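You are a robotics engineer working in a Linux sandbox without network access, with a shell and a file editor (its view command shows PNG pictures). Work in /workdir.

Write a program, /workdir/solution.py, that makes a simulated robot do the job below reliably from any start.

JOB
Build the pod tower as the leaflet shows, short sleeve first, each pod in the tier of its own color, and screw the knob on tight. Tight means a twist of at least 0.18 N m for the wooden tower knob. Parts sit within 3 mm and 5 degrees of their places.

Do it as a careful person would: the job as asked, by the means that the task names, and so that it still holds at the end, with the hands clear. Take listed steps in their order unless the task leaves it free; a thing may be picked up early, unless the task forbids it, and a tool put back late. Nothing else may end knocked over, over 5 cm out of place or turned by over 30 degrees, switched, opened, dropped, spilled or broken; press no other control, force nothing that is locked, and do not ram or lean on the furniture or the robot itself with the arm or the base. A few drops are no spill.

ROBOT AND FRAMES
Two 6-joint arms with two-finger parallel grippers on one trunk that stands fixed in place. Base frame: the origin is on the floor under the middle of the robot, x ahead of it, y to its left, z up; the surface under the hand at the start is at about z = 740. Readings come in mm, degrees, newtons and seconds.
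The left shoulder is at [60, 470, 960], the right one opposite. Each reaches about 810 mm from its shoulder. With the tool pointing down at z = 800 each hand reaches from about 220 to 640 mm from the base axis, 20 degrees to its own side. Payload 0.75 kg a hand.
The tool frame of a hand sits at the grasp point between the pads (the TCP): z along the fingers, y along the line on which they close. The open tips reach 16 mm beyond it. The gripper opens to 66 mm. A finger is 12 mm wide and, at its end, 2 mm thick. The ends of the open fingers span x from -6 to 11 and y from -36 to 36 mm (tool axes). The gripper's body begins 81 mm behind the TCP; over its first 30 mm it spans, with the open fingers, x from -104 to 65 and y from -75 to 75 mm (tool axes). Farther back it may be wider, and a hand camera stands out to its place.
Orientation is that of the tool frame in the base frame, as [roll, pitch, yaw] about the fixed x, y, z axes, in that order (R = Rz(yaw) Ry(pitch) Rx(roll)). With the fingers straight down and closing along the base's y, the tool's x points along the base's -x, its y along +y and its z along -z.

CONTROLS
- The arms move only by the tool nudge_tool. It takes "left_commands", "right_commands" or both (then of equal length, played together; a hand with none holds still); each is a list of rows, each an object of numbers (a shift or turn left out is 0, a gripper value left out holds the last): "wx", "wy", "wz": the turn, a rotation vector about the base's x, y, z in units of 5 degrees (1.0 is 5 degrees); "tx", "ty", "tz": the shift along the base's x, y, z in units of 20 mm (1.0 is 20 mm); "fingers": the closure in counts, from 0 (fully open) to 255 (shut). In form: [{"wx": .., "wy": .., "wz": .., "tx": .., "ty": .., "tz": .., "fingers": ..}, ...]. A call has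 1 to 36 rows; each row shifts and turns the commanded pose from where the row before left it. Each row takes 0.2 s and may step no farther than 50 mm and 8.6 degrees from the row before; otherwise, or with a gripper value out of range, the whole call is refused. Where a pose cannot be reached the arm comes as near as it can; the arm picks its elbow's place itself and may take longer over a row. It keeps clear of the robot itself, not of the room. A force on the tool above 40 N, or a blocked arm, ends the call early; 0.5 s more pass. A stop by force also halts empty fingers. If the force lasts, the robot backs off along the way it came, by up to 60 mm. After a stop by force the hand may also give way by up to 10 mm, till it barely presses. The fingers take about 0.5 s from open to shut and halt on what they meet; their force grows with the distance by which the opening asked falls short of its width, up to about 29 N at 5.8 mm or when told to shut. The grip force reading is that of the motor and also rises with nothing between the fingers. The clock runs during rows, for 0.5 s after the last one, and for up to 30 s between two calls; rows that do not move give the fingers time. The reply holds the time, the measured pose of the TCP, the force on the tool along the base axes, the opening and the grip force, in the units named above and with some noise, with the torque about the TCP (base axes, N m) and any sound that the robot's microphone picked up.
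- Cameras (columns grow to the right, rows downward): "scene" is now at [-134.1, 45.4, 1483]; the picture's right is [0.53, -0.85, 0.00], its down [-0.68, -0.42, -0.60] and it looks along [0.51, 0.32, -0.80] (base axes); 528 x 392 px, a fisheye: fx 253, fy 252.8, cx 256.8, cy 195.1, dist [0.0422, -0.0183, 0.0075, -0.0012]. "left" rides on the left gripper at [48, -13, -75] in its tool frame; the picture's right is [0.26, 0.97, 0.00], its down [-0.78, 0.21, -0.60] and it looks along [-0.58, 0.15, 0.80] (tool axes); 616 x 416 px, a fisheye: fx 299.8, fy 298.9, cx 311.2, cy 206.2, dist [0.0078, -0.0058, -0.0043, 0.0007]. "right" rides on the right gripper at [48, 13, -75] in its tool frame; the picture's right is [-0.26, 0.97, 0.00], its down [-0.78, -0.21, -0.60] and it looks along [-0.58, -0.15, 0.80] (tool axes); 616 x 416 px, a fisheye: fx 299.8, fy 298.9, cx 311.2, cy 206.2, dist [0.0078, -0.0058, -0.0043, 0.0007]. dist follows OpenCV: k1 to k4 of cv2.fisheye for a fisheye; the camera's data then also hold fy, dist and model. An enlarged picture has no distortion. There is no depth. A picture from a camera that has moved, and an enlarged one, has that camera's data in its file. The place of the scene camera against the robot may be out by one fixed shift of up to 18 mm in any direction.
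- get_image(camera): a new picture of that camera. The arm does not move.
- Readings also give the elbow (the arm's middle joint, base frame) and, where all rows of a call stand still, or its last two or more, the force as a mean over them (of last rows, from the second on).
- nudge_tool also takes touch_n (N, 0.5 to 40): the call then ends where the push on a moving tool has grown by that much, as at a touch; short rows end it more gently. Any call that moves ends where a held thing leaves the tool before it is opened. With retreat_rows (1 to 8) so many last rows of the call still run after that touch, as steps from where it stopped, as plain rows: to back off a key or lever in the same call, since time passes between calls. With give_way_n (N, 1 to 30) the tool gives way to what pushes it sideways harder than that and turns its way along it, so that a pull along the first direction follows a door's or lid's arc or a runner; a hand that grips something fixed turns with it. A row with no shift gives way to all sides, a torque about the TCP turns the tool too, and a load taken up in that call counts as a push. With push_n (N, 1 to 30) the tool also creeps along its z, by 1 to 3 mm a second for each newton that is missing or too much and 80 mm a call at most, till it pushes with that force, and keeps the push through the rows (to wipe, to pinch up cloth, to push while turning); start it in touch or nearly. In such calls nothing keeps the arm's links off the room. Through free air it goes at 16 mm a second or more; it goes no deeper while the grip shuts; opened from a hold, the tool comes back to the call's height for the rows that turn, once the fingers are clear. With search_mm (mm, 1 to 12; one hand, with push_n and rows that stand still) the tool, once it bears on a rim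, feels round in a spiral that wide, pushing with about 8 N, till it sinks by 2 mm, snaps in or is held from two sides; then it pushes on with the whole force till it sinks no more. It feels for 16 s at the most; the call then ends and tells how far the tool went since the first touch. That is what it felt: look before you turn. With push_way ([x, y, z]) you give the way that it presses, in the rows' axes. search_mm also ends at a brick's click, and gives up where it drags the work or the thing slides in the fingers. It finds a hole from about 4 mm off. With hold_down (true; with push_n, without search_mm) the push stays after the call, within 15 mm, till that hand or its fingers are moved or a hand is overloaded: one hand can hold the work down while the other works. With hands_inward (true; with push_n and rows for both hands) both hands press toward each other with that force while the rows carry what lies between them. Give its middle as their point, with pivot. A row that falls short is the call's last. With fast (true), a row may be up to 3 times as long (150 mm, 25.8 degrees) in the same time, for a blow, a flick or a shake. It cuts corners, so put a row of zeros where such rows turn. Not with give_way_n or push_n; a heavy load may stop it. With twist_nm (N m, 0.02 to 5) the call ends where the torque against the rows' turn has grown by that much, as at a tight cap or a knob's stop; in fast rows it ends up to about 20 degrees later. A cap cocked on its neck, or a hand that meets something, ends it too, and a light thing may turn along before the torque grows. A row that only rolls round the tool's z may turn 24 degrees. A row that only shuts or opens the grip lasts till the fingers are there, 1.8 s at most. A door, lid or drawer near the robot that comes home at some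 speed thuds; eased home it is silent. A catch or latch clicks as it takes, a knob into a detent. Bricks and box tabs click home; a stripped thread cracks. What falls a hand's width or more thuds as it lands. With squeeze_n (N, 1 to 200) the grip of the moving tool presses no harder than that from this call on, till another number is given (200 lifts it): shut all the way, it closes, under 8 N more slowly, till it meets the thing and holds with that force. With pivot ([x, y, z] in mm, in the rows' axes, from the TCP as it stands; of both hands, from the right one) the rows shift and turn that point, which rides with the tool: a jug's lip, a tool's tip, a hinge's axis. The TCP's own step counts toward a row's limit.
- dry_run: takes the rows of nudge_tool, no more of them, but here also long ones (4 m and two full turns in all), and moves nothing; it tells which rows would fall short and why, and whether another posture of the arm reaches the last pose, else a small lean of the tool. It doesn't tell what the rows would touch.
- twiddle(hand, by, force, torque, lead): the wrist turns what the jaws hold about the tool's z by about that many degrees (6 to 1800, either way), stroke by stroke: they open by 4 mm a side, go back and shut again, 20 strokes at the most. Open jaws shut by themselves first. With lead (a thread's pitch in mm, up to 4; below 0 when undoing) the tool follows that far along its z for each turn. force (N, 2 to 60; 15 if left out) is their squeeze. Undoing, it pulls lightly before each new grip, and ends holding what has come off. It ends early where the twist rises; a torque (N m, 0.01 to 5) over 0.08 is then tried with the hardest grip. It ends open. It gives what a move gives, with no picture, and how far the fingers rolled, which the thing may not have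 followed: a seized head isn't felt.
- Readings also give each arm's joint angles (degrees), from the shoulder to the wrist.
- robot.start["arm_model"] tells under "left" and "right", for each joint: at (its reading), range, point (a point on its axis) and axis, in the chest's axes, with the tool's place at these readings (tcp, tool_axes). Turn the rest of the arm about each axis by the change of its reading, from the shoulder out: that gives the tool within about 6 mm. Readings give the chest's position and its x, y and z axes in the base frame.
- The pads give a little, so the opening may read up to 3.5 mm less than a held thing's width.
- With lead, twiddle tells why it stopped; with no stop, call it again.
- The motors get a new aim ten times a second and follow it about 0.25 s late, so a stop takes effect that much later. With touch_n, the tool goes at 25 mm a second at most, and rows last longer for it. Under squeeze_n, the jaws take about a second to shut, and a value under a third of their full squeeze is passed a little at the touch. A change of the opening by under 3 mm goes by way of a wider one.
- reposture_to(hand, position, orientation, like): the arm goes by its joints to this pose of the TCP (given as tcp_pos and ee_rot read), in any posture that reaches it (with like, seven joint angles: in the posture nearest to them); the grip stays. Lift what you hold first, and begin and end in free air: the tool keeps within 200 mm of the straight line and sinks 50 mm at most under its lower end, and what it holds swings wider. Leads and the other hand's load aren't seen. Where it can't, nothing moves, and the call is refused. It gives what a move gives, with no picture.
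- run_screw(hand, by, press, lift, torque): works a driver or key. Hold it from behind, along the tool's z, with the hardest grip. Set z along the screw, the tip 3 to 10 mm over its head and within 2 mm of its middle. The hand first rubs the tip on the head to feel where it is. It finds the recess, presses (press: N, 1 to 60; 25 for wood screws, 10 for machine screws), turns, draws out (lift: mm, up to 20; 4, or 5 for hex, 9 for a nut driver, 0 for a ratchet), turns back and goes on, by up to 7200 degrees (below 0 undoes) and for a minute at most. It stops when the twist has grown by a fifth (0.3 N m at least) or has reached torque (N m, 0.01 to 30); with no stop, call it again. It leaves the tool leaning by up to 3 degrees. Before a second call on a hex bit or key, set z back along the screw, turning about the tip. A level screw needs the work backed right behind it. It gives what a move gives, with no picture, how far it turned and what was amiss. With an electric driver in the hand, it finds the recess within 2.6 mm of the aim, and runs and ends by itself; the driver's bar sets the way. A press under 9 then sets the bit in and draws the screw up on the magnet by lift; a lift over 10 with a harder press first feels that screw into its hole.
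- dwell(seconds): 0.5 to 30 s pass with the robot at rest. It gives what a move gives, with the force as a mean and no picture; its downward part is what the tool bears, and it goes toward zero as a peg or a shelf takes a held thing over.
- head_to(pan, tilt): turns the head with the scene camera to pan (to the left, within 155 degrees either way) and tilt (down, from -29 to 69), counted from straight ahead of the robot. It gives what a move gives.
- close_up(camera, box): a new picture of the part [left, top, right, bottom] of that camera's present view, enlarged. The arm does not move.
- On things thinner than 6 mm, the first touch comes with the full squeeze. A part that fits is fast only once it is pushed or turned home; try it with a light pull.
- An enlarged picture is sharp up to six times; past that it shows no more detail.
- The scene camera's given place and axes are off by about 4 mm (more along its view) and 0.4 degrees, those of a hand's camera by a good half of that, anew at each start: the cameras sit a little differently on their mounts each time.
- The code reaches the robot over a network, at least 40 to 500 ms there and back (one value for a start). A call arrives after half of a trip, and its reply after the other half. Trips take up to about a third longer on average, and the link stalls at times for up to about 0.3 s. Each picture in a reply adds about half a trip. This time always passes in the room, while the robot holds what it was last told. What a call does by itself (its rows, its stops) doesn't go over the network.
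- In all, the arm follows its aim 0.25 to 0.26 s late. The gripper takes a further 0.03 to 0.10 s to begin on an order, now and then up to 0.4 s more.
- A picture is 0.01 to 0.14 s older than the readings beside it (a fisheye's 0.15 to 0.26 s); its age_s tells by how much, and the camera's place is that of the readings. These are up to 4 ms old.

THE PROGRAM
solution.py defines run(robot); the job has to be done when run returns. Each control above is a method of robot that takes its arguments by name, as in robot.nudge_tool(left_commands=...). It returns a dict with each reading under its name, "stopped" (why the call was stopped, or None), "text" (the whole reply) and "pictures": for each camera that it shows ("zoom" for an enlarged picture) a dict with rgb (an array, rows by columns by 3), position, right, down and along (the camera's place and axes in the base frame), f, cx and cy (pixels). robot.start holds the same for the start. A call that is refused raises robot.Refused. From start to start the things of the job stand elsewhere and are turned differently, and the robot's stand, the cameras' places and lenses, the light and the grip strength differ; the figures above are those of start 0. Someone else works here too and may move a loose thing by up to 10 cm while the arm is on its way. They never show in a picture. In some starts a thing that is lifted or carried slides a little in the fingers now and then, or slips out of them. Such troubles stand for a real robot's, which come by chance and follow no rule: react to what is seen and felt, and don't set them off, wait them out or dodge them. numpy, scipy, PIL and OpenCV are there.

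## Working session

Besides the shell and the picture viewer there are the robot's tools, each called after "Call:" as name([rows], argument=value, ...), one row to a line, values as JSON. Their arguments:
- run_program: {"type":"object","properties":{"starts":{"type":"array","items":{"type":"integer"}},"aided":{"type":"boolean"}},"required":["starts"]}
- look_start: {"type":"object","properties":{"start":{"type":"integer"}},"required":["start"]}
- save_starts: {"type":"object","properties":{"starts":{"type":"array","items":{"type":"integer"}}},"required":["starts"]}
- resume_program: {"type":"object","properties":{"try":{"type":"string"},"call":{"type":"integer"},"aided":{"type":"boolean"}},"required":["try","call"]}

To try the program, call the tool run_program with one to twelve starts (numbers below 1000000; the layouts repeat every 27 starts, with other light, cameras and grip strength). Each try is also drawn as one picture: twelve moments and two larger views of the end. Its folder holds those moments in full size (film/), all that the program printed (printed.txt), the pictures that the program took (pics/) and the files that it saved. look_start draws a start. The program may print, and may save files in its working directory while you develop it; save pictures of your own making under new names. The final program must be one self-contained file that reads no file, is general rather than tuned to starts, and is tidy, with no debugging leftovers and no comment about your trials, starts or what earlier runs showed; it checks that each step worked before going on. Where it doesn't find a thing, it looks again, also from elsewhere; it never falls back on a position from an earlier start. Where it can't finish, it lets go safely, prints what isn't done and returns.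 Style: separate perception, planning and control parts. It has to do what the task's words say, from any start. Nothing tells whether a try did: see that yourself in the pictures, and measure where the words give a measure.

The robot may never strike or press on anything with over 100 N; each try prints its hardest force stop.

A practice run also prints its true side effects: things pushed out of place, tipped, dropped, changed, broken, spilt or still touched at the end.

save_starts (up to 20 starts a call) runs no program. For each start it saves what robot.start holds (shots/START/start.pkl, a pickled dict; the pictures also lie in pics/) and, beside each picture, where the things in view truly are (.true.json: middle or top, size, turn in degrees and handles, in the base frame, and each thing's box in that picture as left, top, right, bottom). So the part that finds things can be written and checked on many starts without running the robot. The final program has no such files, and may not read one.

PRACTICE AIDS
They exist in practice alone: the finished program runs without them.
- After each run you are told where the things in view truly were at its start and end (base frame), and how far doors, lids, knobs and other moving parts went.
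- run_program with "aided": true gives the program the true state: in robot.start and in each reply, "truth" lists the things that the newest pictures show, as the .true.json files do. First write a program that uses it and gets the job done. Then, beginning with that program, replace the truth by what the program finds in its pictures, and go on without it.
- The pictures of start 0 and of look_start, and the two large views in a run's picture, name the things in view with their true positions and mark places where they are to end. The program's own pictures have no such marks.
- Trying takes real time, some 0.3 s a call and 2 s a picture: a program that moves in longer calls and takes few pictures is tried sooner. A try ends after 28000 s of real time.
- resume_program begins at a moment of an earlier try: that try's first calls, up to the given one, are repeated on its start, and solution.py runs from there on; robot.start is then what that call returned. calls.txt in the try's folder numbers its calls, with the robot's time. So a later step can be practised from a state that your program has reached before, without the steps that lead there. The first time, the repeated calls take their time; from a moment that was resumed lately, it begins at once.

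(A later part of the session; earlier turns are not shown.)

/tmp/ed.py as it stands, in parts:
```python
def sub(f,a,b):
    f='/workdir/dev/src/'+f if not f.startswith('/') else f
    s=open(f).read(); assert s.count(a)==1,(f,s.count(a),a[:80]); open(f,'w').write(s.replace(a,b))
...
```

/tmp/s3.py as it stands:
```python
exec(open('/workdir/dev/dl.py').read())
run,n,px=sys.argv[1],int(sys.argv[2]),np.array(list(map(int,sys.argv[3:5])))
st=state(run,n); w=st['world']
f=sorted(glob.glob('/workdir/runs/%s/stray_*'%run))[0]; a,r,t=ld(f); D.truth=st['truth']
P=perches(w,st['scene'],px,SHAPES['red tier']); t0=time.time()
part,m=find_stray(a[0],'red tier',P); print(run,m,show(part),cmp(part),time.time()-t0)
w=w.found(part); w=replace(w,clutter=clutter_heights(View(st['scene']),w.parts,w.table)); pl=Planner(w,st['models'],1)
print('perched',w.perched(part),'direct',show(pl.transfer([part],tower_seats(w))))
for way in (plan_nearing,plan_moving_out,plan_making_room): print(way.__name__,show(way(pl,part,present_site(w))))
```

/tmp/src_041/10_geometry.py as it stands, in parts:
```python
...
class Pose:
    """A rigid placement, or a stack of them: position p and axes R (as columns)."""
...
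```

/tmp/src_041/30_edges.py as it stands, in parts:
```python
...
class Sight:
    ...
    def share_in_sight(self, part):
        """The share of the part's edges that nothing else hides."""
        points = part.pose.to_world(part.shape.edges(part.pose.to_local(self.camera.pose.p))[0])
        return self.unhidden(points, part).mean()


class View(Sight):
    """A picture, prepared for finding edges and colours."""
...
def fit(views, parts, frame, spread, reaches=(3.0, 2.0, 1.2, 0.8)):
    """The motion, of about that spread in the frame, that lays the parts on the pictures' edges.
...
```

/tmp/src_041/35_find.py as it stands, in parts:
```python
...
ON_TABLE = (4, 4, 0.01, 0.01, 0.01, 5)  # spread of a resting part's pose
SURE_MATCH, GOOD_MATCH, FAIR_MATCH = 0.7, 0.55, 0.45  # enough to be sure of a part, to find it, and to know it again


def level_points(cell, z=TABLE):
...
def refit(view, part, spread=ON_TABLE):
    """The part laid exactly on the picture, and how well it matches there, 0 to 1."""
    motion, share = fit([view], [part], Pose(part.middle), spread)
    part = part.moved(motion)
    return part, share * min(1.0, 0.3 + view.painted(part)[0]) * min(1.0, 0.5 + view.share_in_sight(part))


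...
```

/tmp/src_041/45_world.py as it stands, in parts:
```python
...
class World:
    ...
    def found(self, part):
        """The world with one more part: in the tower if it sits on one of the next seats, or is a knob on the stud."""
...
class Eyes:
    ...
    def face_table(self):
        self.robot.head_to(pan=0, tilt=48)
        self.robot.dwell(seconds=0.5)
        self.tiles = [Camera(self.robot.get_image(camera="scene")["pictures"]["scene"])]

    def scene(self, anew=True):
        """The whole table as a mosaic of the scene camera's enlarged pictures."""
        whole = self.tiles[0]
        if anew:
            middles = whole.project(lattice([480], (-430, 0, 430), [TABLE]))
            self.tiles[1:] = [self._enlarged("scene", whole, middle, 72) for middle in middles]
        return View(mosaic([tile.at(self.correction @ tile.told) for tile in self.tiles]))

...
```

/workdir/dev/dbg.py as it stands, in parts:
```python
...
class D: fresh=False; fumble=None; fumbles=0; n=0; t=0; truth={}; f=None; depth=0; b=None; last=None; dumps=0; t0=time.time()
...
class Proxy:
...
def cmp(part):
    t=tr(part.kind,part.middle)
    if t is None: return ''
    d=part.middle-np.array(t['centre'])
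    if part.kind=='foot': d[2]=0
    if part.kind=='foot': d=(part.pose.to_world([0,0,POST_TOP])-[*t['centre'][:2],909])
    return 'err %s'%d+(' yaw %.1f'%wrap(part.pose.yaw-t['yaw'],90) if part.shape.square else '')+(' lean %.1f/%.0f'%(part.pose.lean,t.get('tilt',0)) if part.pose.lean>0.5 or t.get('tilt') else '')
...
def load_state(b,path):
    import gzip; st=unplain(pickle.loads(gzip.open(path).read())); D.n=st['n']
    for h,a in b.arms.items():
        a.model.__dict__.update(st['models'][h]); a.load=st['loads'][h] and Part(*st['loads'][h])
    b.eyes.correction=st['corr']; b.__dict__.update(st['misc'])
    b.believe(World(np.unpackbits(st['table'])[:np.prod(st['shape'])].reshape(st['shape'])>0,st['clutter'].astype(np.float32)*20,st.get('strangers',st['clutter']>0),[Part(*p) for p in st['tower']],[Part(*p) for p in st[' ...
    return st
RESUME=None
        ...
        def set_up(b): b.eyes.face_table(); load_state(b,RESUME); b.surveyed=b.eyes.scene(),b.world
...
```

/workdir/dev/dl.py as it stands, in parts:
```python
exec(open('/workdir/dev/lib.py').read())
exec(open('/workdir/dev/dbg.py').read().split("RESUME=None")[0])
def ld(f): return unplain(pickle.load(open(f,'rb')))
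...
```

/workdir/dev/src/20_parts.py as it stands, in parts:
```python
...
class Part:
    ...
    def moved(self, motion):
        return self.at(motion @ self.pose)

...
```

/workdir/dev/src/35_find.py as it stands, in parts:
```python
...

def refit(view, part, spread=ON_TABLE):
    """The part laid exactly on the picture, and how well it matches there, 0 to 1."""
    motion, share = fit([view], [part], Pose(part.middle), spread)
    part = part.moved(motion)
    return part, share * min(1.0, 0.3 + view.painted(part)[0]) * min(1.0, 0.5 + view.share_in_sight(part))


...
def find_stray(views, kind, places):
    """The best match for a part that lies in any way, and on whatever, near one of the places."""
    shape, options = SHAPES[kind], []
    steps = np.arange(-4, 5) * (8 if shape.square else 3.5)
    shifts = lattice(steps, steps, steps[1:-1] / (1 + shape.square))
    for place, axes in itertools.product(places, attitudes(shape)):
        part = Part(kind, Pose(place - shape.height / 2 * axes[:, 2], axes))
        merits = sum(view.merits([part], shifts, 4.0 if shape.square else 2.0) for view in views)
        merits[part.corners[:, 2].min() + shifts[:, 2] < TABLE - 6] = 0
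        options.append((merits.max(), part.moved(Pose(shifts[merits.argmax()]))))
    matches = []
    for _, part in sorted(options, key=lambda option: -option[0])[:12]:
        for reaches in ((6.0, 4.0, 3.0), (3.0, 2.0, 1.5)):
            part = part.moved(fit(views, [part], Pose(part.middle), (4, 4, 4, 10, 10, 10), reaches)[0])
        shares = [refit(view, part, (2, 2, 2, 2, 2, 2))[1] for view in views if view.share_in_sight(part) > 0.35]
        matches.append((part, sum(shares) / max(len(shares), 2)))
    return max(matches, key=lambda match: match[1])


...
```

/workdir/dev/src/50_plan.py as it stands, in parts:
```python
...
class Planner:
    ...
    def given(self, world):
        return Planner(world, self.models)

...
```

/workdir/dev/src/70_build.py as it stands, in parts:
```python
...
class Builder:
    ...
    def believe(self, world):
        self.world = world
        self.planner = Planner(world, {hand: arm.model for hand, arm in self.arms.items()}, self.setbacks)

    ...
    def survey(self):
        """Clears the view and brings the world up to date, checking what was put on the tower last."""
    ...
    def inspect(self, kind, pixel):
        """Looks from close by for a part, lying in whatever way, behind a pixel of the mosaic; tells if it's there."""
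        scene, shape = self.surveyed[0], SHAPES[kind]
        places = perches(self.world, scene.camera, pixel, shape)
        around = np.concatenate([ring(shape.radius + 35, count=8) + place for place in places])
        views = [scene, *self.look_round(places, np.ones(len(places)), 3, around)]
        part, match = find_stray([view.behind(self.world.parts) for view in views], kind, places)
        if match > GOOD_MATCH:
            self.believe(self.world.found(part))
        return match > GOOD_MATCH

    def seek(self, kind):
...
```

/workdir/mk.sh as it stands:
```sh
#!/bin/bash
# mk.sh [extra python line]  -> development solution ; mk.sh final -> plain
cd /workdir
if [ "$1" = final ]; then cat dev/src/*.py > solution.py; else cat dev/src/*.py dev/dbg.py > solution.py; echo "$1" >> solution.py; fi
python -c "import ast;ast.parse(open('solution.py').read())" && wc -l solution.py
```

```bash
cd /workdir; cat > /tmp/e1.py <<'E'
exec(open('/tmp/ed.py').read())
sub('35_find','''def refit(view, part, spread=ON_TABLE):
    """The part laid exactly on the picture, and how well it matches there, 0 to 1."""
    motion, share = fit([view], [part], Pose(part.middle), spread)
    part = part.moved(motion)
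    return part, share * min(1.0, 0.3 + view.painted(part)[0]) * min(1.0, 0.5 + view.share_in_sight(part))
''','''def refit(view, part, spread=ON_TABLE, painted=0.0):
    """The part laid exactly on the picture, and how well it matches there, 0 to 1.

    A sheen can wash its paint out, so the share of it that another picture showed may be given.
    """
    motion, share = fit([view], [part], Pose(part.middle), spread)
    part = part.moved(motion)
    painted = max(painted, view.painted(part)[0])
    return part, share * min(1.0, 0.3 + painted) * min(1.0, 0.5 + view.share_in_sight(part))
''')
sub('35_find','''        shares = [refit(view, part, (2, 2, 2, 2, 2, 2))[1] for view in views if view.share_in_sight(part) > 0.35]
''','''        showing = [view for view in views if view.share_in_sight(part) > 0.35]
        painted = max((view.painted(part)[0] for view in showing), default=0.0)
        shares = [refit(view, part, (2, 2, 2, 2, 2, 2), 0.7 * painted)[1] for view in showing]
''')
E
cat /tmp/ed.py; python /tmp/e1.py; ./mk.sh "LIMIT=3200"; cat dev/lib.py | head; python /tmp/s3.py 042_start205 138 676 591
```

```text
def sub(f,a,b):
    f='/workdir/dev/src/'+f if not f.startswith('/') else f
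    s=open(f).read(); assert s.count(a)==1,(f,s.count(a),a[:80]); open(f,'w').write(s.replace(a,b))
def between(f,a,b,new):
    f='/workdir/dev/src/'+f if not f.startswith('/') else f
    s=open(f).read(); i=s.index(a); j=len(s) if b is None else s.index(b,i); open(f,'w').write(s[:i]+new+s[j:])
2726 solution.py
import glob,pickle,sys,time
for f in sorted(glob.glob('/workdir/dev/src/*.py')): exec(compile(open(f).read(),f,'exec'))
np.set_printoptions(precision=2,suppress=True,linewidth=200)
042_start205 0.5151398517215546 red tier@[303.2  71.4 749.9] err [ 4.4 -2.7  0.8] yaw -0.8 lean 8.4/8 52.480456829071045
perched True direct T(red tier@[303.2  71.4 749.9] tilt3 cost2.4 Pl(left post [398.   76.8 782. ] rel47))
plan_nearing T(red tier@[303.2  71.4 749.9] tilt8 cost1.4 Pl(left table [380. 520. 740.] rel0))
plan_moving_out T(red tier@[303.2  71.4 749.9] tilt8 cost1.5 Pl(left table [380. 520. 740.] rel0))
plan_making_room T(red pod@[308.2 -26.5 740. ] tilt0 cost0.1 Pl(left table [520. 260. 740.] rel0))Traceback (most recent call last):
  File "/tmp/e1.py", line 2, in <module>
    sub('35_find','''def refit(view, part, spread=ON_TABLE):
    ~~~^^^^^^^^^^^^^^^^^^^^^^^^^^^^^^^^^^^^^^^^^^^^^^^^^^^^^
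        """The part laid exactly on the picture, and how well it matches there, 0 to 1."""
        ^^^^^^^^^^^^^^^^^^^^^^^^^^^^^^^^^^^^^^^^^^^^^^^^^^^^^^^^^^^^^^^^^^^^^^^^^^^^^^^^^^
    ...<11 lines>...
        return part, share * min(1.0, 0.3 + painted) * min(1.0, 0.5 + view.share_in_sight(part))
        ^^^^^^^^^^^^^^^^^^^^^^^^^^^^^^^^^^^^^^^^^^^^^^^^^^^^^^^^^^^^^^^^^^^^^^^^^^^^^^^^^^^^^^^^
    ''')
    ^^^^
  File "<string>", line 3, in sub
FileNotFoundError: [Errno 2] No such file or directory: '/workdir/dev/src/35_find'
```

```bash
cd /workdir; sed -i "s/'35_find'/'35_find.py'/" /tmp/e1.py; python /tmp/e1.py; cat > /tmp/s7.py <<'E'
exec(open('/workdir/dev/dl.py').read())
for f in sorted(glob.glob('/workdir/runs/0[34]*/stray_*')):
    run=f.split('/')[-2]
    if run in('042_start205','042_start151') and f!=sorted(glob.glob('/workdir/runs/%s/stray_*'%run))[0]: continue
    try: a,r,t=ld(f)
    except Exception as e: continue
    part=r[0]; D.truth=t; views=a[0]
    showing = [view for view in views if view.share_in_sight(part) > 0.35]
    painted = max((view.painted(part)[0] for view in showing), default=0.0)
    shares = [refit(view, part, (2, 2, 2, 2, 2, 2), 0.7 * painted)[1] for view in showing]
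    m=sum(shares)/max(2,len(shares))
    if m>0.35: print(run,a[1],'%.2f -> %.2f'%(r[1],m),cmp(part)[:24])
E
(python /tmp/s7.py &  python /tmp/s3.py 042_start205 138 676 591; wait)
```

```text
032_start114 knob 0.42 -> 0.41 err [ 5.  -1.1 -7.9]
032_start115 knob 0.72 -> 0.80 err [ 1.1 -5.4 -1.2] lea
032_start116 knob 0.83 -> 0.81 err [-1.9 -0.9  1.1] lea
032_start116 knob 0.87 -> 0.86 err [-2.4 -0.3  0.1]
032_start117 green pod 0.80 -> 0.93 err [-4.6  0.9  0.4] lea
032_start117 long sleeve 0.84 -> 0.88 err [-2.1  2.9 -0.3] lea
032_start117 knob 0.40 -> 0.40 err [-13.8  55.3 -17.6] 
032_start119 green pod 0.79 -> 0.80 err [-6.9 -1.8  0.7] lea
036_start129 red tier 0.89 -> 0.90 err [-0.   1.8  0.1] yaw
036_start129 red tier 0.85 -> 0.88 err [0.5 1.8 0.2] yaw -0
039_start143 green tier 0.88 -> 0.90 err [-3.4 -3.1 -0.2] yaw
039_start145 ferrule 0.37 -> 0.39 err [258.1   1.3 818.8] 
039_start145 ferrule 0.46 -> 0.46 err [257.6   1.1 819. ] 
039_start145 ferrule 0.34 -> 0.43 err [249.1  73.1 821. ] 
039_start145 ferrule 0.36 -> 0.40 err [258.2   0.7 818.8] 
039_start145 ferrule 0.40 -> 0.42 err [248.9  73.4 819.9] 
039_start145 ferrule 0.42 -> 0.46 err [252.5  71.7 820.6] 
039_start145 ferrule 0.37 -> 0.46 err [248.   63.6 820.1] 
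039_start145 ferrule 0.42 -> 0.52 err [238.7  10.6 820.6] 
039_start145 ferrule 0.46 -> 0.53 err [252.5  71.5 820.4] 
039_start145 ferrule 0.43 -> 0.53 err [255.8   7.7 820.1] 
039_start145 ferrule 0.46 -> 0.47 err [252.6  71.1 820.7] 
039_start146 long sleeve 0.76 -> 0.82 err [-5.9 -0.3  0.6] lea
039_start148 long sleeve 0.78 -> 0.82 err [ 2.4 -0.  -0.9] lea
039_start148 long sleeve 0.73 -> 0.82 err [ 0.5 -1.1 -0.7] lea
042_start150 green pod 0.65 -> 0.67 err [1.3 3.4 1.4] lean 7
042_start150 red tier 0.90 -> 0.90 err [ 2.3  3.8 -0.3] yaw
042_start150 red tier 0.92 -> 0.92 err [1.8 2.7 0.6] yaw 0.
042_start208 short sleeve 0.82 -> 0.82 err [-5.9 -0.1  0.8] lea
042_start205 0.8817766234859572 red tier@[303.2  71.4 749.9] err [ 4.4 -2.7  0.8] yaw -0.8 lean 8.4/8 53.59939885139465
perched True direct T(red tier@[303.2  71.4 749.9] tilt3 cost2.4 Pl(left post [398.   76.8 782. ] rel47))
plan_nearing T(red tier@[303.2  71.4 749.9] tilt8 cost1.4 Pl(left table [380. 520. 740.] rel0))
plan_moving_out T(red tier@[303.2  71.4 749.9] tilt8 cost1.5 Pl(left table [380. 520. 740.] rel0))
plan_making_room T(red pod@[308.2 -26.5 740. ] tilt0 cost0.1 Pl(left table [520. 260. 740.] rel0))
```

```bash
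cd /workdir; cat > /tmp/e2.py <<'E'
exec(open('/tmp/ed.py').read())
sub('35_find.py','''and to know it again
''','''and to know it again
STRAY_MATCH = 0.6  # enough to find a part that may lie in any way
''')
sub('70_build.py','''        if match > GOOD_MATCH:
            self.believe(self.world.found(part))
        return match > GOOD_MATCH
''','''        if match > STRAY_MATCH:
            self.believe(self.world.found(part))
        return match > STRAY_MATCH
''')
E
python /tmp/e2.py; sed -n '/^RESUME=None/,$p' dev/dbg.py | head -120; ls runs/042_start205/state_* runs/042_start151/state_*; ./mk.sh "RESUME='/workdir/runs/042_start205/state_0138.pkl.gz'; LIMIT=900"
```

```text
RESUME=None
_run=run
def run(robot):
    install()
    if RESUME:
        def set_up(b): b.eyes.face_table(); load_state(b,RESUME); b.surveyed=b.eyes.scene(),b.world
        Builder.set_up=set_up
    try: _run(Proxy(robot))
    except Exception:
        log(traceback.format_exc()); print(traceback.format_exc()[-700:])
    pickle.dump(MOVES,open('moves.pkl','wb'))
    import resource; log('END real %.0f cpu %.0f mem %d'%(time.time()-D.t0,time.process_time(),resource.getrusage(0).ru_maxrss//1024))
runs/042_start151/state_0054.pkl.gz
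runs/042_start151/state_0072.pkl.gz
runs/042_start151/state_0086.pkl.gz
runs/042_start151/state_0099.pkl.gz
runs/042_start151/state_0126.pkl.gz
runs/042_start151/state_0141.pkl.gz
runs/042_start151/state_0193.pkl.gz
runs/042_start151/state_0245.pkl.gz
runs/042_start151/state_0297.pkl.gz
runs/042_start151/state_0349.pkl.gz
runs/042_start151/state_0401.pkl.gz
runs/042_start151/state_0453.pkl.gz
runs/042_start205/state_0050.pkl.gz
runs/042_start205/state_0074.pkl.gz
runs/042_start205/state_0090.pkl.gz
runs/042_start205/state_0123.pkl.gz
runs/042_start205/state_0138.pkl.gz
runs/042_start205/state_0191.pkl.gz
runs/042_start205/state_0245.pkl.gz
runs/042_start205/state_0299.pkl.gz
runs/042_start205/state_0353.pkl.gz
runs/042_start205/state_0407.pkl.gz
runs/042_start205/state_0461.pkl.gz
2733 solution.py
```

Call:
resume_program(try="042_start205", call=138, aided=true)

```text
start 205: the program ran to its end; ended at 905 s after 190 calls; force stops 0; side effects: none; picture: runs/043_start205/film.png
truly, at the start (base frame, mm): pod tower foot middle [441.0, 26.0, 824.0], turned 3.0 degrees; short spacer sleeve middle [291.0, 91.0, 754.0], turned 166.0 degrees; red tower tier middle [555.0, 215.0, 752.0], turned 72.0 degrees; dark roast pod middle [285.0, 170.0, 762.0], turned 6.0 degrees; dark roast pod middle [304.0, -24.0, 762.0], turned 110.0 degrees; dark roast pod middle [611.0, 32.0, 762.0], turned 170.0 degrees; dark roast pod middle [425.0, 291.0, 762.0], turned -92.0 degrees; long spacer sleeve middle [264.0, -108.0, 767.0], turned -144.0 degrees; green tower tier middle [525.0, -140.0, 752.0], turned -6.0 degrees; decaf pod middle [333.0, -197.0, 762.0], turned 170.0 degrees; decaf pod middle [466.0, 407.0, 762.0], turned 158.0 degrees; decaf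 pod middle [323.0, 322.0, 762.0], turned -146.0 degrees; decaf pod middle [469.0, -304.0, 762.0], turned 95.0 degrees; brass ferrule middle [299.0, -266.0, 746.0], turned -38.0 degrees; wooden tower knob middle [420.0, 159.0, 757.0], turned 39.0 degrees; whole shallot middle [322.0, -451.0, 755.0], turned -20.0 degrees
truly, at the end (base frame, mm): pod tower foot middle [394.0, 80.0, 824.0], turned 3.0 degrees; short spacer sleeve middle [395.0, 80.0, 768.0], turned 179.0 degrees; red tower tier middle [297.0, 74.0, 761.0], turned 93.0 degrees; dark roast pod middle [285.0, 170.0, 762.0], turned 6.0 degrees; dark roast pod middle [304.0, -24.0, 762.0], turned 110.0 degrees; dark roast pod middle [611.0, 32.0, 762.0], turned 170.0 degrees; dark roast pod middle [425.0, 291.0, 762.0], turned -92.0 degrees; long spacer sleeve middle [264.0, -108.0, 767.0], turned -144.0 degrees; green tower tier middle [525.0, -140.0, 752.0], turned -6.0 degrees; decaf pod middle [333.0, -197.0, 762.0], turned 170.0 degrees; decaf pod middle [466.0, 407.0, 762.0], turned 158.0 degrees; decaf pod middle [323.0, 322.0, 762.0], turned -146.0 degrees; decaf pod middle [469.0, -304.0, 762.0], turned 95.0 degrees; brass ferrule middle [299.0, -266.0, 746.0], turned -38.0 degrees; wooden tower knob middle [372.0, 224.0, 757.0], turned 53.0 degrees; whole shallot middle [322.0, -451.0, 755.0], turned -20.0 degrees
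truly, parts that move: brown mailer left lid wing turns from 90 (shut) to 0 (open) degrees: 0 at the start, 0 to 0 on the way, 0 at the end; brown mailer left back ear turns from 90 (shut) to 0 (open) degrees: 0 at the start, 0 to 0 on the way, 0 at the end; brown mailer left front ear turns from 90 (shut) to 0 (open) degrees: -0 at the start, -0 to -0 on the way, -0 at the end
Setback: could not find the red tier.
Setback: could not find the red tier.
Setback: could not find the red tier.
Setback: could not find the red tier.
y", line 1954, in swing
    return self.follow(path, rest=1)
           ~~~~~~~~~~~^^^^^^^^^^^^^^
  File "solution.py", line 2704, in follow
    q0=s.q; _,aim,slack=s.rows_along(path); r=fo(s,path,rest,contact,**o)
                                              ~~^^^^^^^^^^^^^^^^^^^^^^^^^
  File "solution.py", line 1937, in follow
    self.note(self.robot.nudge_tool(**{self.hand + "_commands": rows[begin:begin + 36]}, **options))
              ~~~~~~~~~~~~~~~~~~~~~^^^^^^^^^^^^^^^^^^^^^^^^^^^^^^^^^^^^^^^^^^^^^^^^^^^^^^^^^^^^^^^^
  File "solution.py", line 2567, in g
    if D.t>LIMIT: raise Stuck('dev time limit')
                  ^^^^^^^^^^^^^^^^^^^^^^^^^^^^^
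<run_path>.Stuck: dev time limit
```

```bash
cd /workdir; head -60 runs/043_start205/log.txt | cut -c1-200; ls runs/043_start205; grep -n "def load_state" -A22 dev/dbg.py; grep -n "def save_state" -A16 dev/dbg.py
```

```text
 141   329 seek red tier
 179   454   SETBACK could not find the red tier
 183   461 survey  => tower 2 loose 12 missing ['red tier'] | foot err [ 4.  -3.2  0. ] yaw 0.1 skews [] | TRUE red tier [([297.0, 74.0, 761.0], 8)] 
 183   461 seek red tier
 222   590   SETBACK could not find the red tier
 226   597 survey  => tower 2 loose 12 missing ['red tier'] | foot err [ 4.  -3.2  0. ] yaw 0.1 skews [] | TRUE red tier [([297.0, 74.0, 761.0], 8)] 
 226   597 seek red tier
 265   726   SETBACK could not find the red tier
 269   733 survey  => tower 2 loose 12 missing ['red tier'] | foot err [ 4.1 -3.3  0. ] yaw 0.1 skews [] | TRUE red tier [([297.0, 74.0, 761.0], 8)] 
 269   733 seek red tier
 308   863   SETBACK could not find the red tier
 312   870 survey  => tower 2 loose 12 missing ['red tier'] | foot err [ 4.2 -3.3  0. ] yaw 0.1 skews [] | TRUE red tier [([297.0, 74.0, 761.0], 8)] 
 312   870 seek red tier
 321   900 Traceback (most recent call last):
  File "solution.py", line 2537, in run
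    builder.build()
    ~~~~~~~~~~~~~^^
  File "solution.py", line 2503, in build
    self.next_step()
    ~~~~~~~~~~~~~~^^
  File "solution.py", line 2491, in next_step
    return self.fetch(kind)
           ~~~~~~~~~~^^^^^^
  File "solution.py", line 2460, in fetch
    return self.seek(kind)
           ~~~~~~~~~^^^^^^
  File "solution.py", line 2606, in g
    try: r=f(*a,**k)
           ~^^^^^^^^
  File "solution.py", line 2183, in seek
    for view in self.look_round(points[table], odds[table], 10):
                ~~~~~~~~~~~~~~~^^^^^^^^^^^^^^^^^^^^^^^^^^^^^^^^
  File "solution.py", line 2162, in look_round
    yield self.eyes.hand(self.arms[hand], focus)
          ~~~~~~~~~~~~~~^^^^^^^^^^^^^^^^^^^^^^^^
  File "solution.py", line 1264, in hand
    camera = Camera(self.robot.get_image(camera=arm.hand)["pictures"][arm.hand])
                    ~~~~~~~~~~~~~~~~~~~~^^^^^^^^^^^^^^^^^
  File "solution.py", line 2567, in g
    if D.t>LIMIT: raise Stuck('dev time limit')
                  ^^^^^^^^^^^^^^^^^^^^^^^^^^^^^
<run_path>.Stuck: dev time limit

During handling of the above exception, another exception occurred:

Traceback (most recent call last):
  File "solution.py", line 2728, in run
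    try: _run(Proxy(robot))
         ~~~~^^^^^^^^^^^^^^
  File "solution.py", line 2540, in run
    print(f"Stopped: {reason}. Not done: {', '.join(builder.give_up())}.")
                                                    ~~~~~~~~~~~~~~~^^
  File "solution.py", line 2527, in give_up
    self.park()
    ~~~~~~~~~^^
  File "solution.py", line 2096, in park
    self.travel(arm, PARK[arm.hand])
    ~~~~~~~~~~~^^^^^^^^^^^^^^^^^^^^^
  File "solution.py", line 2089, in travel
    self.require(arm, arm.swing(corners), "move freely")
calls.txt
film
film.png
log.txt
moves.pkl
pics
printed.txt
solution.py
state_0183.pkl.gz
state_0226.pkl.gz
state_0269.pkl.gz
state_0312.pkl.gz
174:def load_state(b,path):
175-    import gzip; st=unplain(pickle.loads(gzip.open(path).read())); D.n=st['n']
176-    for h,a in b.arms.items():
177-        a.model.__dict__.update(st['models'][h]); a.load=st['loads'][h] and Part(*st['loads'][h])
178-    b.eyes.correction=st['corr']; b.__dict__.update(st['misc'])
179-    b.believe(World(np.unpackbits(st['table'])[:np.prod(st['shape'])].reshape(st['shape'])>0,st['clutter'].astype(np.float32)*20,st.get('strangers',st['clutter']>0),[Part(*p) for p in st['tower']],[Part(*p) for p in st['loose']]))
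180-    return st
181-RESUME=None
182-_run=run
183-def run(robot):
184-    install()
185-    if RESUME:
186-        def set_up(b): b.eyes.face_table(); load_state(b,RESUME); b.surveyed=b.eyes.scene(),b.world
187-        Builder.set_up=set_up
188-    try: _run(Proxy(robot))
189-    except Exception:
190-        log(traceback.format_exc()); print(traceback.format_exc()[-700:])
191-    pickle.dump(MOVES,open('moves.pkl','wb'))
192-    import resource; log('END real %.0f cpu %.0f mem %d'%(time.time()-D.t0,time.process_time(),resource.getrusage(0).ru_maxrss//1024))
88:def save_state(b):
89-    w=b.world
90-    st=dict(n=D.n,models={h:a.model.__dict__ for h,a in b.arms.items()},corr=b.eyes.correction,tower=flat(w.tower),loose=flat(w.loose),table=np.packbits(w.table),shape=w.table.shape,
91-        strangers=w.strangers,scene=b.surveyed[0].camera,truth=D.truth,clutter=(w.clutter/20).astype(np.uint8),loads={h:(a.load and (a.load.kind,a.load.pose)) for h,a in b.arms.items()},
92-        misc={k:v for k,v in b.__dict__.items() if isinstance(v,(int,float,bool,np.bool_))})
93-    import gzip; gzip.open('state_%04d.pkl.gz'%D.n,'wb',compresslevel=1).write(pickle.dumps(plain(st)))
94-def plain(x):
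95-    if isinstance(x,Pose): return ('POSE',x.p,x.R)
96-    if isinstance(x,Part): return ('PART',x.kind,plain(x.pose),[s.corners for s in x.shape.solids] if x.kind=='fingers' else None)
97-    if isinstance(x,Camera): return ('CAM',plain(x.__dict__))
98-    if isinstance(x,Sight): return ('VIEW',plain(x.camera),plain(x.screens))
99-    if isinstance(x,World): return ('WORLD',x.table,(x.clutter/20).astype(np.uint8),plain(x.tower),plain(x.loose))
100-    if isinstance(x,dict): return {k:plain(v) for k,v in x.items()}
101-    if isinstance(x,list): return [plain(v) for v in x]
102-    if isinstance(x,tuple): return tuple(plain(v) for v in x)
103-    return x
104-def unplain(x):
```

```bash
cd /workdir; python - <<'E'
exec(open('/tmp/ed.py').read())
sub('/workdir/dev/dbg.py',"""        def set_up(b): b.eyes.face_table(); load_state(b,RESUME); b.surveyed=b.eyes.scene(),b.world
""","""        def set_up(b):
            b.eyes.face_table(); st=load_state(b,RESUME); b.surveyed=View(st['scene']),b.world; b.survey()
""")
E
grep -n "" runs/042_start205/log.txt | sed -n 1,40p | cut -c1-220; ./mk.sh "RESUME='/workdir/runs/042_start205/state_0123.pkl.gz'; LIMIT=560"
```

```text
1:  50   150 set_up  => tower 1 loose 14 missing [] | foot err [ 3.3 -3.5 -0. ] yaw 0.1 skews [] (24s)
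2:  50   150 choose_site  => Site([400.  75. 740.] right ['knob']) 
3:  50   150 plan_nearing  => T(knob@[425. 156. 740.] tilt0 cost0.0 Pl(left table [380. 220. 740.] rel0)) 
4:  50   150 pick T(knob@[425. 156. 740.] tilt0 cost0.0 Pl(left table [380. 220. 740.] rel0))
5:  53   167   sight_part knob@[425. 156. 740.] => 0.87 moved [ 0.8  0.3 -0.8] err [ 5.7 -2.7 -0.8] 
6:  60   176   settle  => True miss [ 0.3  0.6 -0.8] 
7:  61   178   fingers  => 32.2 
8:  62   180 place Pl(left table [380. 220. 740.] rel0)
9:  64   182   sight_load  => 0.96 moved [-0.3  0.1 -1.1] turned [-0.3 -0.2  0. ] err [ 5.6 -3.1 -0.4] 
10:  66   186   settle  => True miss [ 1.  -1.4 -0.9] 
11:  67   189   lower  => True miss [-1.5  1.1  1.1] F [0.4, -0.1, 3.3] 
12:  74   198 survey  => tower 1 loose 14 missing [] | foot err [ 3.4 -3.5 -0. ] yaw -0.0 skews [] 
13:  74   198 choose_site  => Site([400.  75. 740.] right []) 
14:  74   198 drag Site([400.  75. 740.] right [])
15:  77   207   sight_part foot@[444.4  22.5 740. ] => 0.86 moved [ 1.4  0.8 -1.4] err [ 5.  -2.7 -1.4] yaw -0.0 
16:  79   211   settle  => True miss [-0.3 -0.  -0.1] 
17:  80   212   fingers  => 8.8 
18:  83   221   haul  => miss [-3.   3.  -1.4] 
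19:  90   230 survey  => tower 1 loose 14 missing [] | foot err [ 3.8 -3.2 -0. ] yaw -0.0 skews [] 
20:  90   230 choose_site  => Site([397.8  76.8 740. ] None []) 
21:  90   230 pick T(short sleeve@[295.1  87.3 740. ] tilt30 cost2.7 Pl(right post [397.8  76.8 754. ] rel54))
22:  93   243   sight_part short sleeve@[295.1  87.3 740. ] => 0.88 moved [0.2 0.1 0.2] err [ 4.3 -3.7  0.2] 
23:  95   248   settle  => True miss [-0.4  0.7  0. ] 
24:  96   249   fingers  => 18.6 
25:  97   251 place Pl(right post [397.8  76.8 754. ] rel54)
26: 103   258   sight_load  => 0.96 moved [-1.6 -1.   1.4] turned [0.1 3.  0. ] err [ 6.1 -2.4 -0.7] lean 2.7/1 
27: 103   258   sight_tower  => 0.87 tip moved [ 1.2 -0.1 -0.2] yaw 0.3 err [ 5.  -3.3 -0.2] yaw 0.3 
28: 107   264   glide  => True miss [-1.2  0.  -0.8] 
29: 108   266   lower  => True miss [0.7 1.6 2.7] F [0.1, -0.2, 0.9] 
30: 109   266   sight_load  => 0.89 moved [ 0.2 -0.  -0.3] turned [ 0.3 -0.4 -0.2] err [ 5.3 -2.  -0.4] lean 1.4/3 
31: 110   270     STOP stopped in row 11 (right hand): the force on the tool changed by as much as was asked; the commanded pose now lies on the row's line, as far along as the tool got
32: 110   270   lower  => False miss [ 2.1  3.  70. ] F [-2.5, -4.7, 4.2] 
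33: 112   274     STOP stopped in row 8 (right hand): the force on the tool changed by as much as was asked; the commanded pose now lies on the row's line, as far along as the tool got
34: 112   274   lower  => False miss [ 0.9  0.8 55.1] F [-0.4, 0.3, -3.3] 
35: 114   277     STOP stopped in row 5 (right hand): the force on the tool changed by as much as was asked; the commanded pose now lies on the row's line, as far along as the tool got
36: 114   277   lower  => False miss [ 1.5  1.  55.8] F [-2.4, -3.0, 0.9] 
37: 116   283   lower  => True miss [1.2 1.2 2.8] F [2.1, 2.8, 2.1] 
38: 123   294   seating  => 0.86 moved [-0.2 -0.1  2.3] yaw 0.0 err [ 3.  -3.2  2.3] lean 0.5/0 
39: 123   294 survey  => tower 2 loose 13 missing [] | foot err [ 4.3 -3.1  0. ] yaw 0.1 skews [] 
40: 123   294 pick T(red tier@[560.7 211.  740. ] tilt40 cost1.8 Pl(left post [398.3  76.9 782. ] rel10))
2734 solution.py
```

Call:
resume_program(try="042_start205", call=138, aided=true)

```text
start 205: the program ran to its end; ended at 575 s after 98 calls; force stops 0; side effects: tower pod00 is still touched; picture: runs/044_start205/film.png
truly, at the start (base frame, mm): pod tower foot middle [441.0, 26.0, 824.0], turned 3.0 degrees; short spacer sleeve middle [291.0, 91.0, 754.0], turned 166.0 degrees; red tower tier middle [555.0, 215.0, 752.0], turned 72.0 degrees; dark roast pod middle [285.0, 170.0, 762.0], turned 6.0 degrees; dark roast pod middle [304.0, -24.0, 762.0], turned 110.0 degrees; dark roast pod middle [611.0, 32.0, 762.0], turned 170.0 degrees; dark roast pod middle [425.0, 291.0, 762.0], turned -92.0 degrees; long spacer sleeve middle [264.0, -108.0, 767.0], turned -144.0 degrees; green tower tier middle [525.0, -140.0, 752.0], turned -6.0 degrees; decaf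 pod middle [333.0, -197.0, 762.0], turned 170.0 degrees; decaf pod middle [466.0, 407.0, 762.0], turned 158.0 degrees; decaf pod middle [323.0, 322.0, 762.0], turned -146.0 degrees; decaf pod middle [469.0, -304.0, 762.0], turned 95.0 degrees; brass ferrule middle [299.0, -266.0, 746.0], turned -38.0 degrees; wooden tower knob middle [420.0, 159.0, 757.0], turned 39.0 degrees; whole shallot middle [322.0, -451.0, 755.0], turned -20.0 degrees
truly, at the end (base frame, mm): pod tower foot middle [394.0, 80.0, 824.0], turned 3.0 degrees; short spacer sleeve middle [395.0, 81.0, 768.0], turned 179.0 degrees; red tower tier middle [394.0, 80.0, 794.0], turned 7.0 degrees; dark roast pod middle [532.0, 149.0, 1019.0], turned 64.0 degrees; dark roast pod middle [304.0, -24.0, 762.0], turned 110.0 degrees; dark roast pod middle [611.0, 32.0, 762.0], turned 170.0 degrees; dark roast pod middle [424.0, 117.0, 782.0], turned -71.0 degrees; long spacer sleeve middle [264.0, -108.0, 767.0], turned -144.0 degrees; green tower tier middle [525.0, -140.0, 752.0], turned -6.0 degrees; decaf pod middle [333.0, -197.0, 762.0], turned 170.0 degrees; decaf pod middle [466.0, 407.0, 762.0], turned 158.0 degrees; decaf pod middle [323.0, 322.0, 762.0], turned -146.0 degrees; decaf pod middle [469.0, -304.0, 762.0], turned 95.0 degrees; brass ferrule middle [299.0, -266.0, 746.0], turned -38.0 degrees; wooden tower knob middle [372.0, 224.0, 757.0], turned 53.0 degrees; whole shallot middle [322.0, -451.0, 755.0], turned -20.0 degrees
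~~~~~~~~~~^^^^^^^^^^^^^^^^^^^^^^^^^^^^^^^^^^^^^^^^^^^^^^^^^^^^^^^^^^^^^^^^^^^^^^^^^^^^^^^^^^^^^^^
  File "solution.py", line 2704, in follow
    q0=s.q; _,aim,slack=s.rows_along(path); r=fo(s,path,rest,contact,**o)
                                              ~~^^^^^^^^^^^^^^^^^^^^^^^^^
  File "solution.py", line 1937, in follow
    self.note(self.robot.nudge_tool(**{self.hand + "_commands": rows[begin:begin + 36]}, **options))
              ~~~~~~~~~~~~~~~~~~~~~^^^^^^^^^^^^^^^^^^^^^^^^^^^^^^^^^^^^^^^^^^^^^^^^^^^^^^^^^^^^^^^^
  File "solution.py", line 2567, in g
    if D.t>LIMIT: raise Stuck('dev time limit')
                  ^^^^^^^^^^^^^^^^^^^^^^^^^^^^^
<run_path>.Stuck: dev time limit
```

```bash
cd /workdir; grep -v "^ *File\|^    \|^  *~\|^$" runs/044_start205/log.txt | head -60 | cut -c1-200
```

```text
 126   329 survey  => tower 2 loose 12 missing ['red tier'] | foot err [ 4.1 -3.2  0. ] yaw 0.1 skews [] | TRUE red tier [([297.0, 74.0, 761.0], 8)] change 19849 
 126   329 seek red tier
 126   329   inspect red tier [676 591]
 139   377     find_stray  => 0.91 red tier@[303.5  71.  749.6] err [ 4.6 -3.1  0.5] yaw -0.6 lean 8.7/8 places 2 (50s)
 143   415 survey  => tower 2 loose 13 missing [] | foot err [ 3.8 -3.1  0. ] yaw 0.1 skews [] | FALLEN red tier@[303.5  71.4 749.6] lean 9 
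 143   415 pick T(red tier@[303.5  71.4 749.6] tilt19 cost3.1 Pl(left post [397.8  76.9 782. ] rel47))
 146   424   sight_part red tier@[303.5  71.4 749.6] => 0.89 moved [-0.1 -0.  -0.2] err [ 4.6 -2.7  0.2] yaw -0.6 lean 8.7/8 
 152   431   settle  => True miss [-0.1  0.5  0.5] 
 153   432   fingers  => 18.0 
 154   435 place Pl(left post [397.8  76.9 782. ] rel47)
 160   450   sight_load  => 0.88 moved [-1.1 -0.7  0.3] turned [-0.3  0.1  0. ] err [ 5.1 -3.7  0.8] yaw -0.4 
 160   450   sight_tower  => 0.79 tip moved [ 1.1 -0.3 -0.4] yaw 0.0 err [ 5.  -3.4 -0.4] yaw 0.1 
 163   454   glide  => True miss [ 0.7 -0.   0.2] 
 164   456   lower  => True miss [ 0.2  0.8 -0.6] F [-0.5, 1.8, -0.2] 
 165   456   sight_load  => 0.90 moved [ 0.3 -0.1 -0.5] turned [0.2 0.1 0.1] err [ 4.3 -3.3  0.5] yaw -0.6 lean 0.8/1 
 166   462   lower  => True miss [-0.4 -0.2  0.6] F [-0.1, 0.2, 1.0] 
 173   472   seating  => 0.86 moved [-0.  -0.2  0.1] yaw -0.5 err [ 4.9 -3.2  0.1] yaw 0.2 
 173   472 survey  => tower 3 loose 12 missing [] | foot err [ 4.9 -3.   0. ] yaw 0.6 skews ['-0.5/0.0'] 
 173   472 pick T(red pod@[431.1 287.8 740. ] tilt30 cost1.0 Pl(left tier [431.  112.8 759. ] rel6))
 177   487   sight_part red pod@[431.1 287.8 740. ] => 0.92 moved [1.1 0.7 1.3] err [ 7.1 -2.5  1.3] 
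 179   491   settle  => True miss [-0.1 -0.7 -0.8] 
 180   493   fingers  => 44.2 
 181   495 place Pl(left tier [431.  112.8 759. ] rel6)
 183   498   sight_load  => 0.91 moved [-0.5 -0.1 -0.1] turned [ 0.2  0.1 -0.1] err [ 6.6 -2.4  1.2] lean 0.5/1 
 183   498   sight_tower  => 0.74 tip moved [-0.4 -0.2  0.5] yaw -0.1 err [ 4.6 -2.8  0.5] yaw 0.0 
 184   501   settle  => True miss [-0.7  0.2 -0.1] 
 185   503   lower  => True miss [ 0.  -0.3 -0.2] F [-0.3, -0.6, 0.8] 
 188   506   glide  => True miss [-0.1  0.1 -2.8] 
 195   517   seating  => 0.93 moved [ 0.1 -0.1  0. ] yaw -0.0 err [ 5.6 -3.5 -1. ] 
 195   517 survey  => tower 4 loose 11 missing [] | foot err [ 4.8 -3.3  0. ] yaw 0.6 skews ['-0.1/1.0'] (2s)
 195   517 pick T(red pod@[289.6 166.8 740. ] tilt30 cost1.0 Pl(left tier [367.   40.6 759. ] rel6))
 199   532   sight_part red pod@[289.6 166.8 740. ] => 0.92 moved [0.7 0.1 0.7] err [ 5.3 -3.   0.7] 
 201   535   settle  => True miss [-0.4 -0.1 -0.5] 
 202   537   fingers  => 44.0 
 203   540 place Pl(left tier [367.   40.6 759. ] rel6)
 206   552   sight_load  => 0.87 moved [ 2.4  0.2 -1.2] turned [-0.3  0.7  0.2] err [ 4.1 -3.5  0.5] lean 0.8/0 
 206   552   sight_tower  => 0.84 tip moved [ 0.2  0.9 -0.2] yaw 0.3 err [ 4.6 -2.8 -0.2] yaw -0.2 
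 209   557   settle  => True miss [ 0.3 -1.4  0. ] 
 210   560   lower  => True miss [-0.5  1.8  1.5] F [0.4, -0.7, 1.6] 
 211   561 plan_setting_down  => Pl(left table [460. 240. 740.] rel0) 
 211   561 place Pl(left table [460. 240. 740.] rel0)
 211   561 plan_setting_down  => Pl(left table [460. 240. 740.] rel0) 
 211   561 place Pl(left table [460. 240. 740.] rel0)
 211   561 plan_setting_down  => Pl(left table [460. 240. 740.] rel0) 
 211   561 place Pl(left table [460. 240. 740.] rel0)
 211   561 Traceback (most recent call last):
<run_path>.Stuck: dev time limit
During handling of the above exception, another exception occurred:
Traceback (most recent call last):
<run_path>.Stuck: dev time limit
 211   561 END real 335 cpu 69 mem 400
```

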